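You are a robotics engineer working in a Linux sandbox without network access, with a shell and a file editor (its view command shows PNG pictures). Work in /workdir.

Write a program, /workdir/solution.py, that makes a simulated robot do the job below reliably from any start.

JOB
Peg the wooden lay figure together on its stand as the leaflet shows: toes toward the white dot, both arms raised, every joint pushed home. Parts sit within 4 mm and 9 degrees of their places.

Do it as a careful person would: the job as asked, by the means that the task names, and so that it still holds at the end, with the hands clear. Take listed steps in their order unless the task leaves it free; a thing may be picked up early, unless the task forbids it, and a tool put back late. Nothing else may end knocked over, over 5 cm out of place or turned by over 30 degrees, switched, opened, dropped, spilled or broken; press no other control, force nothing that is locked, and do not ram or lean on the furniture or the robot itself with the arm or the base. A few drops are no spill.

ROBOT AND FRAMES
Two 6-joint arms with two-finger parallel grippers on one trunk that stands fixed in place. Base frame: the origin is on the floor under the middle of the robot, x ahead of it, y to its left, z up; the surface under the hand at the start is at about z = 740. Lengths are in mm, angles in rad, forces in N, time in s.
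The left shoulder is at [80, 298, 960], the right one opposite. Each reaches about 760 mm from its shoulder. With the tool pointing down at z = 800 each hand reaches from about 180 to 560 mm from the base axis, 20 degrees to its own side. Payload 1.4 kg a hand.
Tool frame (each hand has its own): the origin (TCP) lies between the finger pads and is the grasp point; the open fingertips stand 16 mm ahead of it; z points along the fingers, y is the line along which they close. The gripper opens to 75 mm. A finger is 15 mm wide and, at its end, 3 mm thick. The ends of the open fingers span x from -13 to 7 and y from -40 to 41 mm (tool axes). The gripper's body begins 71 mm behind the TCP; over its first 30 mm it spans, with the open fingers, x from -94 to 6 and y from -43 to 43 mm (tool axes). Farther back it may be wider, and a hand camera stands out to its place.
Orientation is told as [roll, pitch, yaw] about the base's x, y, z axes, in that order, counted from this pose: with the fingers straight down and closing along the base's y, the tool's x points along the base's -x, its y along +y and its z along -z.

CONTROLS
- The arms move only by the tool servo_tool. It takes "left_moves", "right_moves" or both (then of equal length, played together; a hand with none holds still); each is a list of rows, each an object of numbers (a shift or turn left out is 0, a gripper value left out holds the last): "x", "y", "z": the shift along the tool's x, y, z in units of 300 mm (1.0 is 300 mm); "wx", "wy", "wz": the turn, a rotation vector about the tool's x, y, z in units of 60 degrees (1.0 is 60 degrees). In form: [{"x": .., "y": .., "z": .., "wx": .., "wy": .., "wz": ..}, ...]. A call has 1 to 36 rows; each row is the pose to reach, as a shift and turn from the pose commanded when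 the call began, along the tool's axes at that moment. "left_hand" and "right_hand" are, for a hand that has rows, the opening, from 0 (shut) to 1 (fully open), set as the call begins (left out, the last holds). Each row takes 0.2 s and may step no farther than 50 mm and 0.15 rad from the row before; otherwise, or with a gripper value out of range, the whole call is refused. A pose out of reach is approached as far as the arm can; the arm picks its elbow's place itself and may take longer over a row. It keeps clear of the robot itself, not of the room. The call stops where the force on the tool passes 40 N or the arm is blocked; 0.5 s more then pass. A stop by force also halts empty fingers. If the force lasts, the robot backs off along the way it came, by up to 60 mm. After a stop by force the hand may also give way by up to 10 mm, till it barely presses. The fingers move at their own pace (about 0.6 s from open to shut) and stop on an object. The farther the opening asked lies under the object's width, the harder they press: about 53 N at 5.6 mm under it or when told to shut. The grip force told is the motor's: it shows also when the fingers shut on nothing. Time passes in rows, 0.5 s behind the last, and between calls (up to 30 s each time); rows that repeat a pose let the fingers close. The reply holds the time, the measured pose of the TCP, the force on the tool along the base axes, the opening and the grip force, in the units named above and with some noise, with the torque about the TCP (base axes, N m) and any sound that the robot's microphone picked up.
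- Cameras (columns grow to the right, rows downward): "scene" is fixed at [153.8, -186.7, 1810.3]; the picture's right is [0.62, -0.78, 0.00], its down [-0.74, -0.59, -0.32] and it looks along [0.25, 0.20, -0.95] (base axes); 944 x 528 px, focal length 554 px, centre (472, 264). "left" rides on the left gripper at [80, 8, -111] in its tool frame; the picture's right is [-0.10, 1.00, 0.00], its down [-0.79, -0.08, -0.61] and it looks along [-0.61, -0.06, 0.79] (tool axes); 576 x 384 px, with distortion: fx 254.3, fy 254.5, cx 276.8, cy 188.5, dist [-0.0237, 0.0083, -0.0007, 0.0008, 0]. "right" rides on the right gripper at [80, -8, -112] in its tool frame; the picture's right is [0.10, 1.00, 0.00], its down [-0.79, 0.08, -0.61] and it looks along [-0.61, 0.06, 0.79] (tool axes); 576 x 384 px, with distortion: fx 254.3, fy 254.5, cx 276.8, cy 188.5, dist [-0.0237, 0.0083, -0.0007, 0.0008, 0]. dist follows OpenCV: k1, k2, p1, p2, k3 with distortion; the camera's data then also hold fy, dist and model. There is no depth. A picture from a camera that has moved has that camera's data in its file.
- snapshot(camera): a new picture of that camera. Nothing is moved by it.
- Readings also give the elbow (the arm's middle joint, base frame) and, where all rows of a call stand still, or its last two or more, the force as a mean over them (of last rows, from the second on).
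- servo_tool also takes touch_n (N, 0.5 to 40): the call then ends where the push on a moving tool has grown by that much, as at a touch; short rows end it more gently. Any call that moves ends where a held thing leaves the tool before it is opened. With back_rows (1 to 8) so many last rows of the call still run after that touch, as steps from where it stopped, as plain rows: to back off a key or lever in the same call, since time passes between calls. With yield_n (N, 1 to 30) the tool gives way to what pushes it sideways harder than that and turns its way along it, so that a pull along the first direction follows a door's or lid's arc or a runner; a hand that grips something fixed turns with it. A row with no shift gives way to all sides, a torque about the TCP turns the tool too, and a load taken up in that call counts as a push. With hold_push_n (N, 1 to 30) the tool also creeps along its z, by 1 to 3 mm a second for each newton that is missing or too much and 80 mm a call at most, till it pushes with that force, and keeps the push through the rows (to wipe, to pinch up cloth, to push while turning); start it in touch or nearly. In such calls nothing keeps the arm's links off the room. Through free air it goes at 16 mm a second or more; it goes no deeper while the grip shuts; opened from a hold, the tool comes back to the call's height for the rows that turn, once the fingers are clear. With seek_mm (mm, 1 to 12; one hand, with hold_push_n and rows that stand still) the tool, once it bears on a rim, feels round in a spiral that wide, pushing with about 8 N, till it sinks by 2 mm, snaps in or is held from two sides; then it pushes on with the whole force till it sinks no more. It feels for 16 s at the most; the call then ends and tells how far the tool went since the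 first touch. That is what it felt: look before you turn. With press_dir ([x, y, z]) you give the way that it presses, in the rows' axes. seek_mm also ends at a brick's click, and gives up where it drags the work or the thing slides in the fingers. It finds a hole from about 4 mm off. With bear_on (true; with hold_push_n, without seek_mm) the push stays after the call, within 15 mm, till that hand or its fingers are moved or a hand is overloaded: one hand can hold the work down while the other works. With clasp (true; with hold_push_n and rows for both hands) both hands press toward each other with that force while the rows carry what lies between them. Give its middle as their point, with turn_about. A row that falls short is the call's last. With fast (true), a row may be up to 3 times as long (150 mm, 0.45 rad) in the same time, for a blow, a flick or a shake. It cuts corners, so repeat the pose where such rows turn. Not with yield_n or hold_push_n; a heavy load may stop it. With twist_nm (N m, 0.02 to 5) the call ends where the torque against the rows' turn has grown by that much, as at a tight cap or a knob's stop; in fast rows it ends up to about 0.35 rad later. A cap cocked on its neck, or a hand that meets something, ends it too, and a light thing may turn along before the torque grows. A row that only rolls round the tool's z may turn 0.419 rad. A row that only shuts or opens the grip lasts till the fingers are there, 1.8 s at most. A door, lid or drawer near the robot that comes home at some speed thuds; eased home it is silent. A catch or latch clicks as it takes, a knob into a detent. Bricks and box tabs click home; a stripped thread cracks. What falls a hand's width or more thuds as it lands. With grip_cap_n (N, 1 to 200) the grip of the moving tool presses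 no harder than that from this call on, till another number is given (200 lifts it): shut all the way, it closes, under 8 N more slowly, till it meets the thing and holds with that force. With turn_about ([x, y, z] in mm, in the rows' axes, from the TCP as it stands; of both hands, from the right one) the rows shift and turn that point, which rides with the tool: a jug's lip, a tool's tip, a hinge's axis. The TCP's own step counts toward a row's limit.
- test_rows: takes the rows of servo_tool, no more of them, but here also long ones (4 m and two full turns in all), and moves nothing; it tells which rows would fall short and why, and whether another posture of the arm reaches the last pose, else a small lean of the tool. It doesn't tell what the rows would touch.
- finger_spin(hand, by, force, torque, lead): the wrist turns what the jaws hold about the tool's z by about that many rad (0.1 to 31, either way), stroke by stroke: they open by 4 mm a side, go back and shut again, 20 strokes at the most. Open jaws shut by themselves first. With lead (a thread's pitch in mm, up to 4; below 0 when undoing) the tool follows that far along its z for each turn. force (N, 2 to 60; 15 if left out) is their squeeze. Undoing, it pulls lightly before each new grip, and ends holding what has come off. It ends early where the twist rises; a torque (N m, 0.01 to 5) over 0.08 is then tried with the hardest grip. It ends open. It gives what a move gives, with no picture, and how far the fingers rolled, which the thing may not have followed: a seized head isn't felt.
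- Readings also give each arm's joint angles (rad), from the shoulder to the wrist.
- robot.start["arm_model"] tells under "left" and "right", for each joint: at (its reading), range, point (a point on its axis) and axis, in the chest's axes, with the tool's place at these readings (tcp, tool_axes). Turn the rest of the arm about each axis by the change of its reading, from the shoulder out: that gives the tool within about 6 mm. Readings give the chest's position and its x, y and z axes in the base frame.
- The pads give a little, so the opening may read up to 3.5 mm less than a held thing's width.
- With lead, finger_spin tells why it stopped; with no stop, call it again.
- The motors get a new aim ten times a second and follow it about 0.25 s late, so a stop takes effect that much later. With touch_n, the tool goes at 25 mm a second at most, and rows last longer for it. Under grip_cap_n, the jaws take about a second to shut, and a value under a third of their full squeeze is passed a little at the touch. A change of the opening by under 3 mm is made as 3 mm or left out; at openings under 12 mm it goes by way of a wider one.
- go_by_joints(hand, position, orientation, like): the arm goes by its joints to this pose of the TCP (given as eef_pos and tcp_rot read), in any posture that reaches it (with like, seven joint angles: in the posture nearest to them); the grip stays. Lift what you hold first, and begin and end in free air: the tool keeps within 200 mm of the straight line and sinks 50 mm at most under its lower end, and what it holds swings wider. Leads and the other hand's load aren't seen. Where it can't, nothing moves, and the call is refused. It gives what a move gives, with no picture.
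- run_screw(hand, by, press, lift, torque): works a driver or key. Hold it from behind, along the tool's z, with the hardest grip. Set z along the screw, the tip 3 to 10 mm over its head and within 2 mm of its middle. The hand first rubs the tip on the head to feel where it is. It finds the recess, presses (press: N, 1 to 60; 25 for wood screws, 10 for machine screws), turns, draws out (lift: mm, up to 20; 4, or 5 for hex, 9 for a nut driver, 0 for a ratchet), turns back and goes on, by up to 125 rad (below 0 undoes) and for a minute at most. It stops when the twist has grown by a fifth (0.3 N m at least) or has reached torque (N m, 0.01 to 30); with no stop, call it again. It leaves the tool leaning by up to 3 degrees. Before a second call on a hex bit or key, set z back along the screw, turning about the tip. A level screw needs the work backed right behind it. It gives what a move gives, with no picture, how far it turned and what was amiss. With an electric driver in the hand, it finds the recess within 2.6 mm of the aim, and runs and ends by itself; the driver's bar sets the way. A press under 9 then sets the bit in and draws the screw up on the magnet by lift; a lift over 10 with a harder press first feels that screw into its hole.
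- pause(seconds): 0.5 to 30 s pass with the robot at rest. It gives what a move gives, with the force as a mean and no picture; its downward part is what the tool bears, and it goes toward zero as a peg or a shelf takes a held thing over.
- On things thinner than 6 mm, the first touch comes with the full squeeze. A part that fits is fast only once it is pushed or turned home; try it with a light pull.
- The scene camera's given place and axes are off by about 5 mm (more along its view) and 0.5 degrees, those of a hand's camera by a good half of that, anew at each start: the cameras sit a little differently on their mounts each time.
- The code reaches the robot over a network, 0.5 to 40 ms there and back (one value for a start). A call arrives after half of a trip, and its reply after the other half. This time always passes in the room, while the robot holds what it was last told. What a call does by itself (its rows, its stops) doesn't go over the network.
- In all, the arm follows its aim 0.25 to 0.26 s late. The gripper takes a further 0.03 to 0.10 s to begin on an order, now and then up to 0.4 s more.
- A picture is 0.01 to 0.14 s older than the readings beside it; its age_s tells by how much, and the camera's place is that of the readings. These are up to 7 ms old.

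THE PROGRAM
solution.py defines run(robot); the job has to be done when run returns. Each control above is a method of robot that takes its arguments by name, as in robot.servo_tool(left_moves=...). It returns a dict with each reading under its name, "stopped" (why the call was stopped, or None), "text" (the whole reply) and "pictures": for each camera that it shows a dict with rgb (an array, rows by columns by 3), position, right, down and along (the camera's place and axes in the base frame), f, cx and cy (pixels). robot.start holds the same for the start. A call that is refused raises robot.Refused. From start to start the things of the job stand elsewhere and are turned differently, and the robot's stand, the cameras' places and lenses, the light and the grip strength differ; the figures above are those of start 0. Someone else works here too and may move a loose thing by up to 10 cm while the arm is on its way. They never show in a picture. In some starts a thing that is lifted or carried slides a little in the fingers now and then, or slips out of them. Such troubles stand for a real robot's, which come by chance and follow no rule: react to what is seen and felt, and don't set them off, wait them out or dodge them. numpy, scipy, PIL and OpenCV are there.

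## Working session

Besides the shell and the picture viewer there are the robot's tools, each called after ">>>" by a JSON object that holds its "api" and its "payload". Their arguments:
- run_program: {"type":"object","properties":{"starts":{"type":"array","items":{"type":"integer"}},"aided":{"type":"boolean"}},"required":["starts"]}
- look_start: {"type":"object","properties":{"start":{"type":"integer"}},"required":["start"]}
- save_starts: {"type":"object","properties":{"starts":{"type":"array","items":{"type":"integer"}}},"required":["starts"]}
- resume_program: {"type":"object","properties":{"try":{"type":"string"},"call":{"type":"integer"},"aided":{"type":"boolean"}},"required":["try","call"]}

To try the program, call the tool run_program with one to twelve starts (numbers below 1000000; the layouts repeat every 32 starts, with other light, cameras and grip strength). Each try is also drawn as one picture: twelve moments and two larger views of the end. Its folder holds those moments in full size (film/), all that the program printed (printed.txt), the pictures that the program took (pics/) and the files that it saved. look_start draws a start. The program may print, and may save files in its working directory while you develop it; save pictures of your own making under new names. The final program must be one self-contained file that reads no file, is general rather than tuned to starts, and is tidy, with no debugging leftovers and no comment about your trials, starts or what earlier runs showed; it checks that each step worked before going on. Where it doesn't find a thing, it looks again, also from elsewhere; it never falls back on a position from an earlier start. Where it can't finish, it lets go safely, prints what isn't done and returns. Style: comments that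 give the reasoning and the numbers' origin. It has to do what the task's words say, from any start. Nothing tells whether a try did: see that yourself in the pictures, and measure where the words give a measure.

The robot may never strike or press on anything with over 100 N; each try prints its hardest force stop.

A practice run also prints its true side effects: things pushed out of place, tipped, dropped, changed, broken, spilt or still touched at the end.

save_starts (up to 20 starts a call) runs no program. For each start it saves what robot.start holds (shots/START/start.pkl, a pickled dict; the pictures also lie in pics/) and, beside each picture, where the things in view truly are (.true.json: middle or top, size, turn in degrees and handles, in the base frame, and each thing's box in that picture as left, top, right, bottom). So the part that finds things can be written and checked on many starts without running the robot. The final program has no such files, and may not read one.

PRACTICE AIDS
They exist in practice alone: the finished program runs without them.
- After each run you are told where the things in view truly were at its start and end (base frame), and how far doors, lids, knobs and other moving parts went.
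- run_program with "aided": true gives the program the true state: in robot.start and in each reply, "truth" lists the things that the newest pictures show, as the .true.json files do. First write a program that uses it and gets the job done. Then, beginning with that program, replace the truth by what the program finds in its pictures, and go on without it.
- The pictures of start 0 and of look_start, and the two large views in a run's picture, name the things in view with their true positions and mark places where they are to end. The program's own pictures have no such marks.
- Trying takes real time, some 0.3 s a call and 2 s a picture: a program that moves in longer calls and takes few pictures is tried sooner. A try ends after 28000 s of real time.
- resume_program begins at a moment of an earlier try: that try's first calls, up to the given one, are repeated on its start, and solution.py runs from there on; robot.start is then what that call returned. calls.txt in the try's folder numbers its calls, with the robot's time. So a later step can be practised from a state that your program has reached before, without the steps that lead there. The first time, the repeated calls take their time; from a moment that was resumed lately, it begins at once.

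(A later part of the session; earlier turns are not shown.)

```bash
cd /workdir; cat src/s9_job.py
```

```text
# ---------------------------------------------------------------------------------------------
# Handling parts: taking, passing, putting down and pegging on
# ---------------------------------------------------------------------------------------------

# How far (mm, degrees) a held part may be from where it is expected: after a long way, after a short one.
ARRIVED, NUDGED = np.array([2, 2, 2, 2.5, 2.5, 3]), np.array([1.5, 1.5, 1.5, 1, 1, 2])


def entry(step):
    """How far above its seat a part meets the rod or its peg."""
    return {PELVIS: 18., FOOT: 10., ARM: 13.}.get(STEPS[step][0], 12.)


class Handling(Bench):
    def __init__(self, robot):
        super().__init__(robot)
        # How often each step's part has been let go on the figure.
        self.tries = collections.Counter()

    def base(self, step):
        """What a step's part goes on; None if that isn't seated yet."""
        return self.stand if STEPS[step][1] is None else self.seated.get(STEPS[step][1])

    def home(self, step):
        """A part's place in a figure without twist. What the torso bears goes by where that stands."""
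        _, below, place, angle = STEPS[step]
        base = self.plumb if below is None else self.home(below)
        if below in self.seated and STEPS[below][0] is TORSO:
            base = placed(base, self.seated[below].pose[:3, 3])
        return base @ shift(*place) @ turn(2, angle)

    def slot(self, step):
        """The same on the peg as it stands, which the play of the joints below lets stray by some mm."""
        base = self.base(step)
        return placed(self.home(step), carry(base.pose, STEPS[step][2])) if base else self.home(step)

    def sight_part(self, hand, part, learn):
        """Finds a part anew in one picture, and with it the hand's own place."""
        view, part.spread = self.look(hand, learn=learn), AT_REST
        refit(part, [view], self.loose + self.figure, keep_views=True)
        hand.adopt(view)

    def measure_hold(self, hand):
        """Finds the part in the fingers with the hand's own camera."""
        view, part = self.look(hand), hand.held
        view.cov = np.eye(6) * 1e-6
        part.pose, part.spread = hand.pose @ hand.hold, IN_GRIP
        refit(part, [view], self.figure)
        hand.hold = inv(hand.pose) @ part.pose

    def observe(self, part, spread, arrived=(), earlier=()):
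        """Fits a part and the figure near it to a picture from each hand; some have only just arrived."""
        views = {hand: self.look(hand, learn=hand in arrived) for hand in self.hands}
        for view in views.values():
            view.cov = view.cov + np.diag([.5, .5, .5, .1, .1, .1]) ** 2
        holder = next((hand for hand in self.hands if hand.held is part), None)
        if holder:
            part.pose = holder.pose @ holder.hold
        part.spread = np.array(spread, float)
        near = [body for body in self.figure if body is not part and norm(body.centre - part.centre) < body.shape.radius + 130]
        pictures, rest = [*views.values(), *earlier], self.loose + [body for body in self.figure if body not in near + [part]]
        fit([part] + near, pictures, rest, (8, 5, 3.5, 2.5, 1.5, 1.5) if arrived else (5, 3, 1.5, 1.5), keep_views=True)
        if holder and part.support < 0.6:
            # It may have slid in the fingers.
            part.spread = 1.5 * IN_GRIP
            refit(part, pictures, near + rest)
        for hand, view in views.items():
            hand.adopt(view)
        if holder:
            holder.hold = inv(holder.pose) @ part.pose
        return views

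    def drawn_back(self, hand, tool, distance):
        """The way to a part and from it: along the fingers while the other hand holds it, else slanting up."""
        return tool @ shift(z=-distance) if hand.other.held else backed(tool, distance)

    def wedge(self, hand, part, tool):
        """Jams the open fingers' front edges on the torso where it tapers by under 20 degrees. They are
        sent only a little way, so that they can't shoot it off if they slip."""
        for _ in range(3):
            hand.move(placed(tool, carry(part.pose, 29 * UP)) @ shift(8, 0, -14), 2)
            hand.set_opening(68.5, 6)
            if not hand.empty:
                return
            hand.set_opening(75)
            hand.move(tool, 4)
            self.sight_part(hand, part, False)

    def grip(self, hand, part, leg):
        hand.move(self.drawn_back(hand, part.pose @ leg.grasp, 12))
        self.sight_part(hand, part, False)
        for _ in range(2):
            if norm(gap(hand.pose, part.pose @ leg.grasp)[:3]) > 1.5:
                hand.move(part.pose @ leg.grasp, 6)
        if on_taper(part.shape, leg.width):
            self.wedge(hand, part, part.pose @ leg.grasp)
        else:
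            hand.set_opening(0)
        # The pads give by up to 3.5 mm. A peg that reads its full 6 mm is square, and caught by its corners.
        if hand.empty or not leg.width - 4.5 < hand.width < leg.width + min(4.5, 0.2 * (leg.width - 6)):
            closed = hand.width
            self.let_go(hand, leg.opening)
            raise Trouble(f'the fingers closed to {closed} mm on the {part.shape.name}, not to {leg.width:.0f}')
        hand.held, hand.hold = part, inv(hand.pose) @ part.pose

    def let_go(self, hand, opening=None):
        hand.held = None
        hand.set_opening(min(opening or hand.width + 1.5 + NARROW, 75))
        hand.move(self.drawn_back(hand, hand.pose, BACK), 10)

    def pick(self, part, leg):
        """Takes a part, unless a last look from close by shows that it has been moved."""
        hand, before = leg.hand, part.pose
        tool = hand.aim = part.pose @ leg.grasp
        self.make_room(hand, [tool, backed(tool, BACK), shift(z=LIFT) @ tool])
        self.travel(hand, hand.cal.solve(backed(tool, BACK)), leg.opening)
        self.sight_part(hand, part, True)
        if part.support > THERE and moved(before, part.pose):
            return False
        self.loose.remove(part)
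        self.last_seen = [part.centre]
        if part.support <= THERE:
            hand.failed.append(tool)
            return False
        self.grip(hand, part, leg)
        hand.move(shift(z=LIFT) @ hand.pose, 4 if on_taper(part.shape, leg.width) else 12)
        self.measure_hold(hand)
        return True

    def put_down(self, hand, pose):
        part = hand.held
        tool = hand.aim = pose @ inv(hand.hold)
        self.make_room(hand, [tool, backed(tool, BACK), shift(z=LIFT) @ tool])
        self.travel(hand, hand.cal.solve(shift(z=LIFT) @ tool))
        self.measure_hold(hand)
        hand.move(shift(z=6) @ pose @ inv(hand.hold))
        hand.slide(pose @ inv(hand.hold))
        part.pose = pose
        self.last_seen = [part.centre]
        self.let_go(hand)
        self.sight_part(hand, part, False)
        if part.support > THERE and any(abs(rest[2, :3] - pose[2, :3]).max() < 0.01 for rest in part.shape.rests):
            self.loose.append(part)

    def lay_aside(self, hand):
        """Lets a part go 3 mm above a free spot, however it may then come to lie."""
        points = np.r_[jaw_points(hand.width), carry(hand.hold, hand.held.shape.corners)]
        space = self.space(hand, alone=True)
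        pitches = sorted((0, .2, .4, .6, .8), key=lambda pitch: abs(np.cos(pitch) + hand.pose[2, 2]))
        for pitch, spot in itertools.product(pitches, free_spots(space.balls, hand.held.shape.radius)):
            tool = shift(*spot) @ tool_axes(heading_to(hand, np.r_[spot, 0]), pitch)
            tools = np.array([shift(z=z - carry(tool, points)[:, 2].min()) @ tool for z in (3, LIFT)])
            joints = hand.cal.solve(tools)
            if slack(joints).min() > 0.08 and space.clearance(joints, hand.width + NARROW, hand.load).min() > 1:
                with contextlib.suppress(NoWay):
                    self.make_room(hand, tools)
                    self.travel(hand, joints[1])
                    hand.move(tools[0], 5)
                    self.last_seen = [tools[0, :3, 3]]
                    return self.let_go(hand)
        raise Trouble(f'the {hand.held.shape.name} can be put down nowhere')

    def hand_over(self, leg):
        giver, taker, part = leg.hand, leg.relay.hand, leg.hand.held
        taker.aim = leg.relay.pose @ leg.relay.grasp
        self.make_room(giver, [leg.pose @ inv(giver.hold)])
        self.travel(giver, giver.cal.solve(leg.pose @ inv(giver.hold)))
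        self.travel(taker, taker.cal.solve(leg.pose @ leg.relay.grasp @ shift(z=-BACK)), leg.relay.opening)
        self.observe(part, 1.5 * ARRIVED, self.hands)
        taker.move(part.pose @ leg.relay.grasp @ shift(z=-28))
        self.observe(part, NUDGED)
        if part.support < THERE:
            taker.move(taker.pose @ shift(z=28 - BACK))
            raise Trouble(f'the {part.shape.name} does not show in the {giver.name} hand')
        self.grip(taker, part, leg.relay)
        self.let_go(giver)
        self.measure_hold(taker)

    def telling(self, view, part, joint):
        """How much a picture tells about a joint: it takes outline points on both sides of it."""
        near = [body for body in self.figure if norm(body.centre - joint) < body.shape.radius + 30]
        seen = [carry(body.pose, visible_outline(view, body, [part] + self.figure + self.loose)[0]) for body in [part] + near]
        above, *below = [(norm(points - joint) < 45).sum() for points in seen]
        return 1 / (1 / (above + .1) + 1 / (sum(below) + .1))

    def post(self, hand, tools, joint, eye):
        """A posture from which the other hand's camera sees a joint across the line of sight from eye."""
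        watcher, part = hand.other, Body(hand.held.shape, tools[0] @ hand.hold)
        space = self.space(watcher, alone=True)
        space.balls = np.concatenate([space.balls] + [hand.bulk(q) + [0, 0, 0, 5] for q in hand.cal.solve(tools)])
        swing, dip, distance = grid(np.arange(-70, 71, 10), (-10, 0, 10, 20, 30, 42, 54), (190, 225, 265, 310, 360)).T
        heading = heading_to(watcher, joint) + swing * DEG
        poses = sight(watcher, joint, distance, heading, dip * DEG, 15 * DEG)
        joints = watcher.cal.solve(poses)
        known = unit((joint - eye)[:2])
        across = abs(np.cos(heading) * known[1] - np.sin(heading) * known[0])
        merits = (across + .1) * np.cos(dip * DEG) / distance / (1 + 0.1 * norm(joints - watcher.joints))
        order = np.argsort(-merits)
        order = order[slack(joints[order]) > 0.08]
        order = order[space.clearance(joints[order], 75) > 16][:30]
        if not len(order):
            raise NoWay(f'the {watcher.name} camera finds no place to watch from')
        view = copy.copy(watcher.lens)
        view.own_jaws = [Body(jaw_shape(75, False), inv(watcher.cal.mount))]
        view.other_jaws = [Body(jaw_shape(round(hand.width), True), tools[0])]

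        def worth(k):
            view.pose = poses[k] @ watcher.cal.mount
            return merits[k] * np.sqrt(self.telling(view, part, joint))

        return joints[max(order, key=worth)]

    def seat(self, hand, step, pose):
        """Lowers the held part onto its peg. Both cameras guide it, since the socket only catches
        the peg within about 1.5 mm and the loose figure gives way to a part that has missed."""
        part, watcher, top = hand.held, hand.other, entry(step)
        twist, joint = turn(2, gap(self.slot(step), pose)[5] * DEG), self.slot(step)[:3, 3] + top * UP

        def tool(z, slot=None):
            return (self.slot(step) if slot is None else slot) @ shift(z=z) @ twist @ inv(hand.hold)

        def error():
            return gap(self.slot(step), part.pose @ inv(twist))

        def seen():
            """A part that misses its peg tips the figure, and then the fit loses one of the two."""
            return part.support > THERE and self.base(step).support > 0.9 * THERE

        def line_up(second_look):
            """Hovers over the peg, and tells whether the pictures have come to show the part in line with it."""
            for k in range(5):
                hand.creep(shift(*short) @ tool(top + 5), way)
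                views = self.observe(part, NUDGED)
                # One camera alone can't tell how far the peg is; then it looks from two places.
                if not seen() or k == 0 and (second_look or self.telling(views[hand], part, joint) < 8):
                    with contextlib.suppress(NoWay):
                        self.travel(watcher, self.post(hand, tools, joint, views[watcher].pose[:3, 3]), 75)
                        self.observe(part, ARRIVED, [watcher], [views[watcher]])
                if not seen() and k > 1:
                    raise Trouble(f'the {part.shape.name} and its peg do not both show')
                miss, leeway = error(), 1 + 0.2 * max(k - 2, 0)
                if seen() and norm(miss[:2] - short @ self.home(step)[:3, :2]) < leeway and \
                        norm(miss[3:5]) < 1.5 * leeway and (abs(miss[5]) < 2.5 * leeway or part.shape.period < np.pi):
                    return True
            return False

        def thread(slot):
            """Goes 5 mm down the peg, and tells whether the part has come along."""
            resting, lean = [body.pose for body in self.figure], short
            for _ in range(3 if rigid else 1):
                hand.slide(shift(*lean) @ tool(top - 5, slot))
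                self.observe(part, NUDGED)
                miss = error()
                if miss[2] < top - 2.7:
                    break
                off = slot[:3, :2] @ miss[:2]
                lean = lean - off * min(1.3, 3 / norm(off))
            for body, rest in zip(self.figure, resting):
                body.pose = rest
            return seen() and miss[2] < top - 2.7

        def push_home(slot):
            """Goes all the way down, and tells whether the part is there. The square pegs' play adds up
            to 6 mm at the hands, so each part of an arm also swings that arm into line."""
            goal = slot
            for k in range(4):
                hand.slide(tool(0, goal))
                self.observe(part, NUDGED)
                if part.shape in (ARM, FOREARM, HAND):
                    goal = placed(slot, np.r_[self.home(step)[:2, 3], slot[2, 3]])
                down, stray = seen() and error()[2] < 2.5, gap(goal, part.pose @ inv(twist))
                if not seen() or down and norm(stray[:2]) < 1.3 and (abs(stray[5]) < 1.5 or part.shape.period < np.pi):
                    break
            return down

        # Legs and arms come in from the outside, away from the rod and the head.
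        aside = shift(*10 * unit(joint[:2]) * (10 < norm(joint[:2]) < 50))
        tools = np.array([tool(top + 5), tool(0), aside @ tool(top + 14), backed(tool(0), BACK)])
        hand.aim = tools[1]
        post = self.post(hand, tools, joint, (tools[0] @ hand.cal.mount)[:3, 3])
        self.make_room(hand, tools)
        self.travel(hand, hand.cal.solve(tools[2]))
        self.travel(watcher, post, 75)
        self.observe(part, ARRIVED, self.hands)
        way = np.where(SIDEWAYS, np.where(hand.reading[6:] < 0, -1, 1), np.sign(np.subtract(*hand.cal.solve(tools[1::-1]))))
        # A part that is held up slips outward, and it jams on the near side of the chamfer. So it aims short.
        rigid = STEPS[step][1] is None
        short = np.r_[-(0.9 if rigid else 0.5) * hand.skid(joint), 0]
        short *= min(1, 0.8 / norm(short))
        for attempt in range(6):
            if line_up(attempt in (2, 4)):
                slot = self.slot(step)
                if thread(slot) and push_home(slot):
                    break
                hand.slide(tool(top + 7, slot), 4)
        else:
            raise Trouble(f'the {part.shape.name} does not find its peg')
        part.pose, self.seated[step] = self.slot(step), part
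        self.tries[step] += 1
        self.let_go(hand)
        self.observe(part, (1, 1, 2, 1.5, 1.5, 3))
        if not self.is_home(step):
            raise Trouble(f'the {part.shape.name} does not show in its place')

    def is_home(self, step):
        """Whether a part, as last fitted, sits well inside the 4 mm and 9 degrees that are allowed."""
        part = self.seated[step]
        miss, part.spread = gap(self.slot(step), part.pose), WOBBLE
        if part.shape.period < np.pi:
            # Its own turn tells nothing, or too little; what goes on top follows the figure's.
            part.pose, part.spread, miss[5] = part.pose @ turn(2, -miss[5] * DEG), WOBBLE * [1, 1, 1, 1, 1, .01], 0
        # A hand also tells whether its arm is swung out of line. Setting that right again and again gains nothing.
        swung = part.shape is HAND and norm(gap(self.home(step), part.pose)[:2]) > 2.1 + 0.5 * self.tries[step]
        return part.support > THERE and norm(miss[:3]) < 2.7 and norm(miss[3:]) < 7 and not swung
```

```bash
cd /workdir; cat src/s9z_run.py; cat dev/aid.py; cat dev/sum.py
```

```text
# ---------------------------------------------------------------------------------------------
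# The job
# ---------------------------------------------------------------------------------------------

class Job(Handling):
    def __init__(self, robot):
        super().__init__(robot)
        # Whether the figure has to be looked over, and the parts that were weighed for fetching early.
        self.in_doubt, self.weighed = False, []

    def open_steps(self):
        """The steps that the leaflet asks for next: one, or two of a pair."""
        left = [step for step in range(len(STEPS)) if step not in self.seated]
        return [step for step in left if STEPS[step][0] is STEPS[left[0]][0]]

    def planner(self, part, steps, without=()):
        return Planner([self.space(hand, [part, *without], True) for hand in self.hands], part,
                       [Body(part.shape, self.slot(step)) for step in steps])

    def way_aside(self, part):
        planner = self.planner(part, [])
        chain = planner.aside()[1]
        return chain and planner.leg(*chain, True)

    def early(self):
        """A part so close behind the stand that the figure would bar the way to it, and its way out."""
        for part in self.loose:
            if part.centre[0] > 0 and norm(part.centre[:2]) < 230 and self.weighed.count(part) < 2:
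                last = max(step for step in range(len(STEPS)) if STEPS[step][0] is part.shape)
                figure = [Body(STEPS[step][0], self.slot(step)).balls for step in range(last)]
                spaces = [self.space(hand, [part], True) for hand in self.hands]
                for space in spaces:
                    space.balls = np.concatenate([space.balls] + figure)
                self.weighed.append(part)
                if Planner(spaces, part, []).ease() > 8 and (leg := self.way_aside(part)):
                    return part, leg, []
                self.weighed.append(part)
        return None

    def choose(self):
        """The part to take next, the first leg of its way, and its step; no step if it is only in the way."""
        steps = self.open_steps()
        parts = [part for part in self.loose if part.shape is STEPS[steps[0]][0]]
        # One that rests on the figure without being home comes first.
        parts = [part for part in parts if any(norm(part.pose[:3, 3] - self.slot(step)[:3, 3]) < 25 for step in steps)] or parts
        planners = [self.planner(part, steps) for part in parts]
        direct = {(planner, k): planner.direct([seat]) for planner in planners for k, seat in enumerate(planner.seats)}

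        def burden(option):
            """Of a pair, the other part should still get to the other seat."""
            rest = [cost for (planner, k), (cost, _) in direct.items() if planner is not option[0] and k != option[1]]
            return direct[option][0] + 0.7 * min(rest + [12])

        planner, k = min(direct, key=burden)
        cost, chain = direct[planner, k]
        if cost > 2 * STOPOVER:
            for other in planners:
                found = other.indirect((cost, chain))
                if found[0] < cost:
                    (cost, chain), planner = found, other
        if chain:
            return planner.part, planner.leg(*chain[:2], True), [steps[planner.seats.index(chain[-1])]]
        for part in parts:
            for neighbour in sorted(self.loose, key=lambda body: norm(body.centre - part.centre))[1:4]:
                if self.planner(part, [], [neighbour]).ease() < np.inf and (leg := self.way_aside(neighbour)):
                    return neighbour, leg, []
        # They may not lie quite as they seemed to, so they are looked for anew.
        self.loose = [part for part in self.loose if part not in parts]
        self.last_seen = [part.centre for part in parts]
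        raise NoWay(f'no grasp gets the {parts[0].shape.name} to its place')

    def bring(self, part, steps):
        """Takes a held part to the seat of one of the steps, or else puts it down. Its way is planned
        anew from how it has come to lie in the fingers."""
        for passes in range(3):
            planner = self.planner(part, steps if passes < 2 else [])
            cost, chain = planner.direct()
            if planner.seats and cost > 2 * STOPOVER:
                cost, chain = planner.indirect((cost, chain))
            chain = chain or planner.aside()[1]
            if chain is None:
                return self.lay_aside(planner.holder)
            leg = planner.leg(*chain[:2], True)
            if leg.relay:
                self.hand_over(leg)
            elif chain[1] in planner.seats:
                self.seat(leg.hand, steps[planner.seats.index(chain[1])], leg.pose)
                self.in_doubt |= not self.open_steps()
                return
            else:
                return self.put_down(leg.hand, leg.pose)

    def review(self):
        """Looks the figure over. A part that a second, closer look also shows out of its place
        counts as loose again, unless another one rests on it."""
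        top = max(body.centre[2] for body in self.figure)
        views = [view for z in np.arange(top - 50, 0, -170) for view in self.inspect(z * UP, 3, (230, 270, 310), (5, 20, 35))]
        fit(self.figure, views, self.loose, keep_views=True)
        for step in sorted(self.seated, reverse=True):
            part = self.seated[step]
            if self.is_home(step) or any(STEPS[above][1] == step or STEPS[above][0] is PELVIS and part.shape is THIGH
                                         for above in self.seated):
                continue
            close = self.inspect(part.centre, 3, (170, 210, 250), (0, 15, 30, 45))
            fit([body for body in self.figure if body is not part], close, self.loose + [part], keep_views=True)
            part.spread = np.array([2, 2, 4, 4, 4, 8.])
            refit(part, close + views, self.figure + self.loose)
            if not self.is_home(step):
                del self.seated[step]
                self.loose += [part] * int(part.support > THERE)
                self.last_seen.append(part.centre)
                self.spilt = True
        self.in_doubt = False

    def advance(self):
        """Does the one thing that is due next."""
        held = [hand.held for hand in self.hands if hand.held]
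        if held:
            self.bring(held[0], [step for step in self.open_steps() if STEPS[step][0] is held[0].shape and not self.in_doubt])
        elif self.in_doubt:
            self.review()
        elif len(self.missing) > self.unfound or all(part.shape is not STEPS[self.open_steps()[0]][0] for part in self.loose):
            self.search()
        else:
            part, leg, steps = self.early() or self.choose()
            if self.pick(part, leg):
                self.bring(part, steps)

    def recover(self, trouble):
        """Notes what has gone wrong where, and gets the hands out of tight places."""
        for hand in self.hands:
            if hand.held and hand.empty:
                self.last_seen, hand.held, self.spilt = [hand.pose[:3, 3]], None, True
            elif hand.aim is not None and not isinstance(trouble, Slipped):
                hand.failed.append(hand.aim)
            if not isinstance(trouble, (NoWay, NotFound)):
                self.in_doubt |= bool(self.seated) and norm(hand.pose[:2, 3]) < 200
        for hand in self.hands:
            if self.space(hand).clearance(hand.joints[None], hand.width, hand.load)[0] < 8:
                with contextlib.suppress(Trouble):
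                    hand.move(shift(z=22) @ hand.pose if hand.held else self.drawn_back(hand, hand.pose, 35), 6)
            if hand.held:
                self.measure_hold(hand)

    def assemble(self):
        """A smooth run takes some 25 rounds and no setback; the limits keep a hopeless one from going on."""
        self.get_bearings()
        setbacks = collections.Counter()
        for _ in range(100):
            if not self.open_steps() and not self.in_doubt:
                return
            try:
                self.advance()
            except Trouble as trouble:
                print(f'Setback: {trouble}.')
                self.recover(trouble)
                setbacks[len(self.seated)] += 3 if isinstance(trouble, NotFound) else 1
                if setbacks[len(self.seated)] > 8:
                    return
            for hand in self.hands:
                hand.aim = None

    def finish(self):
        """Puts down what is still held, takes the hands clear and says how things stand."""
        for hand in self.hands:
            if hand.held:
                with contextlib.suppress(Trouble):
                    self.lay_aside(hand)
        for hand in self.hands:
            with contextlib.suppress(Trouble):
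                self.park(hand)
        # A part that the newest pictures hardly show was checked when it was seated.
        undone = [shape.name for step, (shape, *_) in enumerate(STEPS)
                  if step not in self.seated or self.seated[step].points > 50 and not self.is_home(step)]
        print('Not done, or not seen to be home: ' + ', '.join(undone) + '.' if undone else 'The figure is complete.')


def run(robot):
    job = Job(robot)
    try:
        job.assemble()
    except Trouble as trouble:
        print(f'Giving up: {trouble}.')
    job.finish()


import traceback,resource
def deg(x): return round(float(x)/DEG)
_follow=Hand.follow
def follow(s,rows,*a,**k):
    _follow(s,rows,*a,**k);s.track=(s.cal.tool(s.joints)[:3,3]-s.cal.tool(rows[-1])[:3,3])
Hand.follow=follow
def nm(t): return t['name'][7:]
class Aid(Job):
    origin=None;step=None
    def seen(s,since=0):
        return list({(t['name'],tuple(t['centre'])):t for e in LOG[since:] for t in e['r'].get('truth',[]) if e['kind']!='start'}.values())
    def at(s): return 'call %d t %.0f'%(s.robot.n,next((e['r']['clock'] for e in LOG[::-1] if e['r'].get('clock') is not None),0))
    def show(s,r=100,c=(0,0),since=-2,only=None):
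        if s.origin is not None: say('   truth',*['%s(%d %d %d y%d t%d)'%(nm(t)[:4],*np.round(np.array(t['centre'])-s.origin),t['yaw'],t['tilt']) for t in sorted(s.seen(since),key=lambda t:t['centre'][2]) if nm(t) in BYNAME and norm((np.array(t['centre'])-s.origin)[:2]-c[:2])<r and (only is None or nm(t) in only)])
    def get_bearings(s):
        if RESUME: return
        Job.get_bearings(s);T=s.seen();b=[t for t in T if t['name']=='figure stand']
        if T: s.origin=np.array([*b[0]['centre'][:2],751.]) if b else np.r_[np.median([min((np.array(t['centre'])-b.centre for t in T if nm(t)==b.shape.name),key=lambda d:norm(d[:2]+s.hands[0].from_base[:2,3])) for b in s.loose if any(nm(t)==b.shape.name for t in T)],0)[:2].round(),751]
        say('origin',s.origin,len(s.loose),'stand',gap(turn(2,-np.pi/2),s.stand.pose),'%.2f'%s.stand.support,s.at())
    def take_stock(s,views):
        old=list(s.loose);m=[x.name for x in s.missing];n0=len(LOG);Job.take_stock(s,views);new=[b for b in s.loose if b not in old]
        say('STOCK',len(views),'views; wanted',m if len(m)<6 else len(m),'lost',[b.shape.name for b in old if b not in s.loose],'found',len(new),*['%s(%d %d t%d s%.2f)'%(b.shape.name[:4],*b.centre[:2],deg(b.tilt),b.support) for b in new if len(m)<6 or b.support<.8 or b.tilt>.1],s.at())
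        if len(m)<6: s.show(2000,since=n0-3,only=m)
    def pick(s,part,leg):
        G=leg.grasp;say('PICK',part.shape.name,leg.hand.name,part.centre.round(),'pitch',deg(np.arctan2(-G[2,0],-G[2,2])),'w %.0f/%.0f'%(leg.width,leg.opening),'cost %.1f'%leg.cost,s.at());p0=part.pose
        s.step=None
        try: r=Job.pick(s,part,leg)
        finally: flush('p%04d'%s.robot.n)
        if r: say('   width',leg.hand.width,'hold',gap(inv(leg.grasp),leg.hand.hold).round(1),'%.2f'%part.support)
        else: say('   not taken',gap(p0,part.pose).round(1),'%.2f'%part.support,part.points)
        if r and DROP and DROP(s,part): s.doom=leg.hand
        return r
    def sight_part(s,hand,part,learn):
        p0=part.pose;Job.sight_part(s,hand,part,learn);say('   sight',gap(p0,part.pose).round(1),'drift',gap(np.eye(4),hand.drift).round(1),'%.2f'%part.support,part.points);tile(s.view,part.centre,[part],'g%d'%s.robot.n)
        if not learn: s.show(25,part.centre)
    def look(s,*a,**k):
        s.view=Job.look(s,*a,**k);return s.view
    def measure_hold(s,h):
        p=h.hold;Job.measure_hold(s,h);say('   hold change',gap(p,h.hold).round(1),'%.2f'%h.held.support);s.show(30,h.held.centre);tile(s.view,h.held.centre,[h.held],'h%d'%s.robot.n)
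    def put_down(s,h,pose):
        say('   put down at',pose[:3,3].round(),s.at())
        try: Job.put_down(s,h,pose)
        finally: flush('d%04d'%s.robot.n)
    def lay_aside(s,h): say('LAY');Job.lay_aside(s,h)
    def hand_over(s,leg):
        say('   hand over; pitch',deg(np.arccos(-leg.relay.grasp[2,2])),s.at());s.step=None
        try: Job.hand_over(s,leg)
        finally: flush('o%04d'%s.robot.n)
        h=leg.relay.hand;say('   width',h.width,leg.relay.width,'hold',gap(inv(leg.relay.grasp),h.hold).round(1),'%.2f'%h.held.support)
    def seat(s,h,step,pose):
        s.step=step;s.twist=turn(2,gap(s.slot(step),pose)[5]*DEG);say('   SEAT',step,s.at())
        try: Job.seat(s,h,step,pose)
        finally: s.show(120);flush('s%04d_%02d'%(s.robot.n,step));s.step=None
    def observe(s,part,spread,arrived=(),earlier=()):
        if s.step is None:
            p0=part.pose;views=Job.observe(s,part,spread,arrived,earlier);say('     o',gap(p0,part.pose).round(1),'%.2f'%part.support)
            for v in views.values(): tile(v,part.centre,[part],'%d'%s.robot.n)
            return views
        par=s.seated.get(STEPS[s.step][1],s.stand);p0=par.pose;views=Job.observe(s,part,spread,arrived,earlier);h=[x for x in s.hands if x.held is part];sl=s.slot(s.step)
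        T=[np.array(t['centre'])-s.origin-part.centre for t in s.seen(-2) if nm(t)==part.shape.name] if s.origin is not None else []
        say('     e',gap(sl,part.pose@inv(s.twist) if h else part.pose).round(1),'%.2f'%part.support,'par',gap(p0,par.pose).round(1),'%.2f'%par.support,*(('F',h[0].force.round(),'tell',[round(s.telling(v,part,sl[:3,3]+12*UP)) for v in (views[h[0]],views[h[0].other])]) if h else ()),'2nd' if earlier else '','true-est',(min(T,key=norm)@sl[:3,:3]).round() if T else '')
        for v in views.values(): tile(v,sl[:3,3]+[0,0,10],[part]+[b for b in s.figure if b is not part],'%d'%s.robot.n)
        return views
    def review(s):
        old=dict(s.seated);Job.review(s)
        say('AUDIT',s.at(),'unseated',[k for k in old if k not in s.seated],'loose',len(s.loose),*['%d:%s s%.2f'%(k,gap(s.slot(k),b.pose).round(1),b.support) for k,b in sorted(old.items()) if b.support<.65 or norm(gap(s.slot(k),b.pose)[:3])>1.5 or norm(gap(s.slot(k),b.pose)[3:])>4]);s.show(120,since=-4)
    def recover(s,t):
        say('TROUBLE',t,s.at(),*[h.pose[:3,3].round() for h in s.hands]);Job.recover(s,t)
    def advance(s):
        if len(s.seated)>=LAST: raise Done
        s.n=s.robot.n;s.view=None;dump(s,'call%04d.pkl'%s.n);Job.advance(s)
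    doom=None
    def travel(s,hand,joints,opening=None):
        if s.doom is hand and hand.held:
            s.doom=None;q=hand.joints;f=RNG.uniform(.1,1);P=subdivide(s.space(hand).route(q,joints,hand.width,hand.load,10),10,.05);hand.follow(s.space(hand).paced(P[[0,int(f*(len(P)-1))]],hand.width,hand.load));say('FORCED DROP',hand.pose[:3,3].round());hand.set_opening(hand.width+8);s.robot.pause(seconds=1);hand.set_opening(0);raise Slipped('forced')
        return Job.travel(s,hand,joints,opening)
    def verdict(s):
        if s.origin is None: return
        n0=len(LOG)
        for c in ('scene','left','right'): s.robot.snapshot(camera=c)
        T={(nm(t),tuple(t['centre'])):t for e in LOG[-16:] for t in e['r'].get('truth',[]) if nm(t) in BYNAME}.values();J=copy.copy(s);J.seated={};J.stand=Body(STAND,turn(2,-np.pi/2));bad=[];worst=np.zeros(2)
        for k,st in enumerate(STEPS):
            c=Body(st[0],J.slot(k)).centre;t=min((t for t in T if nm(t)==st[0].name),key=lambda t:norm(np.array(t['centre'])-s.origin-c),default=None)
            if t is None: bad.append('%d unseen'%k);continue
            d=np.array(t['centre'])-s.origin-c;yaw=wrap(t['yaw']*DEG-np.arctan2(J.slot(k)[1,0],J.slot(k)[0,0]),st[0].period)/DEG if st[0].period else 0
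            worst=np.maximum(worst,[norm(d),max(abs(yaw),t['tilt'])])
            if norm(d)>3 or abs(yaw)>4 or t['tilt']>3: bad.append('%s%d %s y%.0f t%d'%(st[0].name,k,d.round(),yaw,t['tilt']))
        say('END verdict',worst.round(1),bad)
class Done(Exception): pass
RESUME=None;LAST=99;DROP=None;RNG=np.random.default_rng()
def run(robot):
    robot=Rec(robot)
    if RESUME: s=undump(RESUME,robot);robot.n=s.n;robot.last=robot.start;l,r=s.hands;l.other,r.other=r,l;[s.__dict__.setdefault(k,v) for k,v in dict(plumb=turn(2,-np.pi/2),unfound=0,tries=collections.Counter()).items()]
    else: s=Aid(robot)
    try:
        try: s.assemble()
        except Trouble as e: say('TROUBLE giving up',e)
        if len(s.seated)==17: s.verdict()
        s.finish()
    except Done: pass
    except Exception:
        say(traceback.format_exc());print('crash')
    say('END',len(s.seated),s.at(),'cpu %.0f'%time.process_time(),'MB',resource.getrusage(0).ru_maxrss//1024);save()
import sys,re,glob
# one line per pick/seat; with -q only what is unusual
quiet='-q' in sys.argv
for run in [r for a in sys.argv[1:] if a!='-q' for r in sorted(glob.glob('/workdir/runs/%s'%(a if '_' in a else a+'_*')))]:
    print('==',run.split('/')[-1]);line='';tries=0
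    def out():
        global line,tries
        if line and (not quiet or tries>1 or 'not taken' in line or 'hand over' in line): print(line)
        line='';tries=0
    for l in open(run+'/out.txt'):
        l=re.sub(r'\s+',' ',l).replace('[ ','[').replace(' ]',']').replace('. ',' ').replace('.]',']').strip()
        if l.startswith('PICK'):
            out();m=re.match(r'PICK (\w+).* (left|right) .*pitch (-?\d+) w (\d+).*call (\d+)',l);line='%s %s%s p%s w%s'%(m[5],m[1][:5],m[2][0].upper(),m[3],m[4])
        elif l.startswith('width'): line+=' '+l.replace('width ','=').replace('hold ','')
        elif l.startswith('SEAT'): line+=' S%s:'%l.split()[1];first=True
        elif l.startswith('e '):
            v=[float(x) for x in re.match(r'e \[(.*?)\]',l)[1].split()]
            if first: first=False;tries=1;continue
            line+=(' 2nd' if '2nd' in l else '')+(' %.1f,%.1f,%.0f'%tuple(v[:3]) if 'F' in l else ' | %.1f,%.1f,%.1f'%tuple(v[:3]));tries+=.15
            tries=tries if line.count(',')>12 else 1
        elif l.startswith(('put down','hand over','not taken')): line+=' '+l[:(9 if l[0]!='n' else 60)]
        elif l.startswith(('TROUBLE','END','STOCK','Trace','AUDIT','LAY','FORCED')) or 'Error' in l:
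            tries+=2*l.startswith('TROUBLE');out();print(l[:260])
    out()
```

```bash
cd /workdir; awk '/SEAT 13/{f=1} f{print} /PICK/{if(f&&c++>0)exit}' runs/029_start2/out.txt | cut -c1-220 | head -50; ls runs/029_start2/*.jpg
```

```text
   SEAT 13 call 589 t 824
     e [ 1.5  1.7 27.3  0.8 -0.8  0.3] 0.95 par [-0.3  0.1 -0.  -0.3 -0.3 -0.6] 0.96 F [-4.  2. -2.] tell [34, 19]  true-est [ 0. -0.  0.]
     e [-0.3  0.2 15.1  0.1 -0.   0. ] 0.94 par [ 0.1 -0.1  0.1  0.2  0.   0.2] 0.95 F [ 4. -4.  2.] tell [34, 20]  true-est [ 0. -0. -1.]
     e [-0.8  0.1 10.2  0.5 -0.5  0. ] 0.94 par [-0.3  0.7 -0.6 -0.5  2.   0.3] 0.96 F [ 4. -4.  2.] tell [37, 18]  true-est [ 1.  0. -0.]
     e [ 0.3 -2.6 14.5 -0.3  0.3  0.1] 0.94 par [-0.3  0.4  0.1 -0.4  0.   0.7] 0.95 F [-1.  1. -2.] tell [34, 20]  true-est [-0. -1. -0.]
     e [-0.4 -0.6 15.2 -0.2  0.  -0.1] 0.95 par [ 0.1 -0.   0.1  0.1  0.1  0. ] 0.96 F [ 3. -3.  2.] tell [34, 19]  true-est [ 1. -1. -1.]
     e [-0.5  0.1 10.   0.2 -0.4 -0. ] 0.93 par [-0.3  0.5 -0.6 -0.4  2.   0.5] 0.95 F [ 4. -3.  3.] tell [36, 18]  true-est [ 1. -0. -0.]
     e [ 0.8 -2.  15.1  0.1 -0.1  0.3] 0.95 par [-0.3  0.3  0.  -0.  -0.1  0.8] 0.95 F [ 4. -3.  2.] tell [34, 19]  true-est [ 1. -0. -1.]
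     e [ 0.9 -1.7 15.5  0.3 -0.2  0.6] 0.96 par [ 0.2 -0.2 -0.1 -0.3  0.1  0. ] 0.96 F [ 4. -3.  2.] tell [34, 20] 2nd true-est [ 1. -0. -0.]
     e [-1.5  0.5 16.   0.  -0.   0. ] 0.95 par [ 0.1 -0.3 -0.  -0.1 -0.  -0.1] 0.95 F [-1. -0. -2.] tell [34, 18]  true-est [-0. -0. -1.]
     e [-0.1 -0.  15.8 -0.3 -0.1  0.3] 0.95 par [ 0.   0.1  0.   0.2 -0.  -0.1] 0.96 F [ 4. -2.  1.] tell [34, 19]  true-est [ 0.  0. -0.]
     e [ 0.1  0.2  9.4  0.2 -0.5  0.4] 0.95 par [-0.1  0.  -0.5 -0.3  1.4  0.2] 0.97 F [ 4. -3.  3.] tell [36, 18]  true-est [ 0.  1. -0.]
     e [-0.9 -0.7 16.  -0.2  0.3  0. ] 0.95 par [ 0.1 -0.3 -0.  -0.  -0.1  0.6] 0.97 F [ 1. -1.  1.] tell [34, 19]  true-est [-0.  1. -1.]
     e [-0.6  0.1  5.2  0.2 -0.3 -0.1] 0.94 par [ 0.3 -0.5 -0.2  0.  -0.2 -1. ] 0.13 F [ 5. -2.  2.] tell [38, 18]  true-est [ 1.  2. -1.]
     e [-0.  -0.8 14.9 -0.3  0.3 -0. ] 0.95 par [-0.1  0.1  0.1 -0.1 -0.1  0.4] 0.96 F [-2.  0. -2.] tell [34, 19]  true-est [ 0.  0. -1.]
     e [-0.3 -0.6 15.9 -1.3  0.9  0.2] 0.95 par [-0.   0.1 -0.   0.   0.2  0.3] 0.97 F [-2.  0. -2.] tell [34, 14] 2nd true-est [ 0. -1. -0.]
     e [ 0.5 -0.1 18.4  0.   0.1  0.2] 0.94 par [-0.1  0.2 -0.1  0.   0.  -0.1] 0.96 F [ 3. -2.  2.] tell [34, 15]  true-est [-0. -1. -1.]
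     e [ 0.1 -0.5  4.3  0.1 -0.1  0. ] 0.94 par [-0.1 -0.1  0.1 -0.  -0.3 -1.3] 0.94 F [ 4. -3.  2.] tell [37, 10]  true-est [ 0.  0. -0.]
     e [ 0.  -0.8 -3.3  0.1 -0.   0.2] 0.93 par [-0.2  0.   0.1 -0.1 -0.5  0.9] 0.21 F [-0. -1.  1.] tell [32, 6]  true-est [2. 0. 0.]
     e [-0.   0.8 15.  -0.5  0.3  0.1] 0.94 par [-0.1 -0.   0.   0.7  0.6 -0.2] 0.97 F [ 4. -4.  2.] tell [35, 15]  true-est [ 0. -0. -1.]
     e [-0.4 -0.5 16.   0.  -0.   0.1] 0.94 par [ 0.   0.2 -0.   0.3 -0.  -0.2] 0.96 F [ 4. -2.  1.] tell [35, 14]  true-est [-0. -1. -1.]
     e [ 0.2 -0.   7.9  0.1 -0.2  0. ] 0.94 par [-0.1  0.2 -0.  -0.3  0.2  0.2] 0.95 F [ 4. -3.  3.] tell [37, 12]  true-est [ 1. -1. -0.]
     e [-0.2 -0.2  0.1  0.  -0.1  0.1] 0.93 par [-0.3  0.4 -0.1 -0.   0.4  0.1] 0.89 F [ 4. -2.  1.] tell [33, 7]  true-est [ 1. -0. -0.]
     e [-0.2 -0.2  0.1  0.3 -0.2  0.1] 0.93 par [ 0.4 -0.3  0.   0.3 -0.5 -1.1] 0.94 F [ 4. -2.  1.] tell [33, 7]  true-est [-0. -0.  0.]
     e [-0.3 -0.2  2.9  0.1 -0.2  0.1] 0.93 par [ 0.1 -0.4  0.1  0.1 -0.7 -1.2] 0.95 F [ 0. -1. -1.] tell [34, 9]  true-est [-0. -1. -0.]
     e [ 0.1  0.4 -0.   0.5 -0.6  0.2] 0.93 par [-0.6  0.4 -0.6  0.2  1.8  0.9] 0.89 F [ 3. -2.  2.] tell [33, 6]  true-est [ 1. -0. -0.]
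     e [-0.  -0.3  0.2  0.1  1.1  0.3] 0.93 par [ 0.2  0.3  0.2 -0.1 -1.1  0.4] 0.91  true-est [ 0. -0. -1.]
   truth pelv(0 0 193 y89 t0) wais(0 0 222 y91 t0) tors(0 0 262 y92 t0) arm(2 -58 281 y-88 t1) neck(0 0 299 y178 t0) fore(2 -85 311 y-117 t1) head(0 0 324 y146 t0)
PICK forearm left [-75. 112.  27.] pitch 52 w 14/34 cost 1.5 call 677 t 894
   sight [-0.2  0.1  0.  -0.5  1.2  0. ] drift [-0.6  0.   0.1 -0.  -0.  -0. ] 0.93 83
   sight [-0.6  0.7 -0.4 -0.8  1.   0. ] drift [-0.6 -0.   0.1 -0.  -0.  -0. ] 0.94 96
   truth fore(-75 112 28 y-48 t0)
   hold change [-0.6  6.7  0.9  3.9 -2.7 -0. ] 0.91
   truth fore(-79 116 64 y-49 t2)
   width 12.5 hold [ 4.2  4.3  1.   3.7 -3.5  0. ] 0.91
   SEAT 14 call 686 t 907
     e [ 3.8  3.8 24.5  2.2 -1.  -0.7] 0.94 par [-0.7  0.3  0.2 -0.8 -0.1 -0.2] 0.93 F [1. 1. 1.] tell [27, 20]  true-est [ 0. -0.  0.]
     e [-0.7  0.6 16.8  0.4 -0.2 -0.3] 0.91 par [ 0.1  0.1  0.  -0.3  0.1 -0.3] 0.95 F [2. 0. 2.] tell [28, 22]  true-est [ 0.  0. -0.]
     e [ 0.3 -0.3  7.4  0.  -0.3 -0.4] 0.93 par [ 0.   0.2 -0.1 -0.   0.2 -0.6] 0.96 F [ 5. -0.  2.] tell [29, 19]  true-est [0. 0. 1.]
     e [ 0.3 -0.5  0.9  0.  -0.1 -0.2] 0.92 par [-0.1  0.  -0.  -0.1  0.1 -0.7] 0.95 F [ 3. -1.  1.] tell [26, 16]  true-est [ 0. -0. -0.]
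     e [ 0.1 -0.9  1.4 -0.3 -0.1 -0.2] 0.91 par [ 0.  -0.5 -0.   0.  -0.5 -2.2] 0.96 F [-4.  0. -1.] tell [26, 16]  true-est [ 0. -0.  1.]
     e [ 0.1 -0.  -0.2  0.   1.   0.8] 0.91 par [ 0.2  0.  -0.   0.1  0.4  0.9] 0.94  true-est [-0.  1.  0.]
   truth pelv(0 0 193 y89 t0) wais(0 0 222 y91 t0) tors(0 1 262 y91 t0) arm(0 59 281 y90 t1) arm(1 -58 281 y-89 t1) neck(0 0 299 y177 t0) fore(-1 86 311 y-124 t1) fore(1 -85 311 y-119 t1) head(0 1 324 y144 t0)
PICK hand left [-123. -122.   18.] pitch 52 w 20/40 cost 2.8 call 707 t 929
runs/029_start2/p0362.jpg
runs/029_start2/p0399.jpg
runs/029_start2/p0430.jpg
runs/029_start2/p0464.jpg
runs/029_start2/p0491.jpg
runs/029_start2/p0522.jpg
runs/029_start2/p0551.jpg
runs/029_start2/p0589.jpg
runs/029_start2/p0686.jpg
runs/029_start2/p0716.jpg
runs/029_start2/p0750.jpg
runs/029_start2/s0455_08.jpg
runs/029_start2/s0482_09.jpg
runs/029_start2/s0513_10.jpg
runs/029_start2/s0543_12.jpg
runs/029_start2/s0580_11.jpg
runs/029_start2/s0677_13.jpg
runs/029_start2/s0707_14.jpg
runs/029_start2/s0742_16.jpg
runs/029_start2/s0783_15.jpg
```

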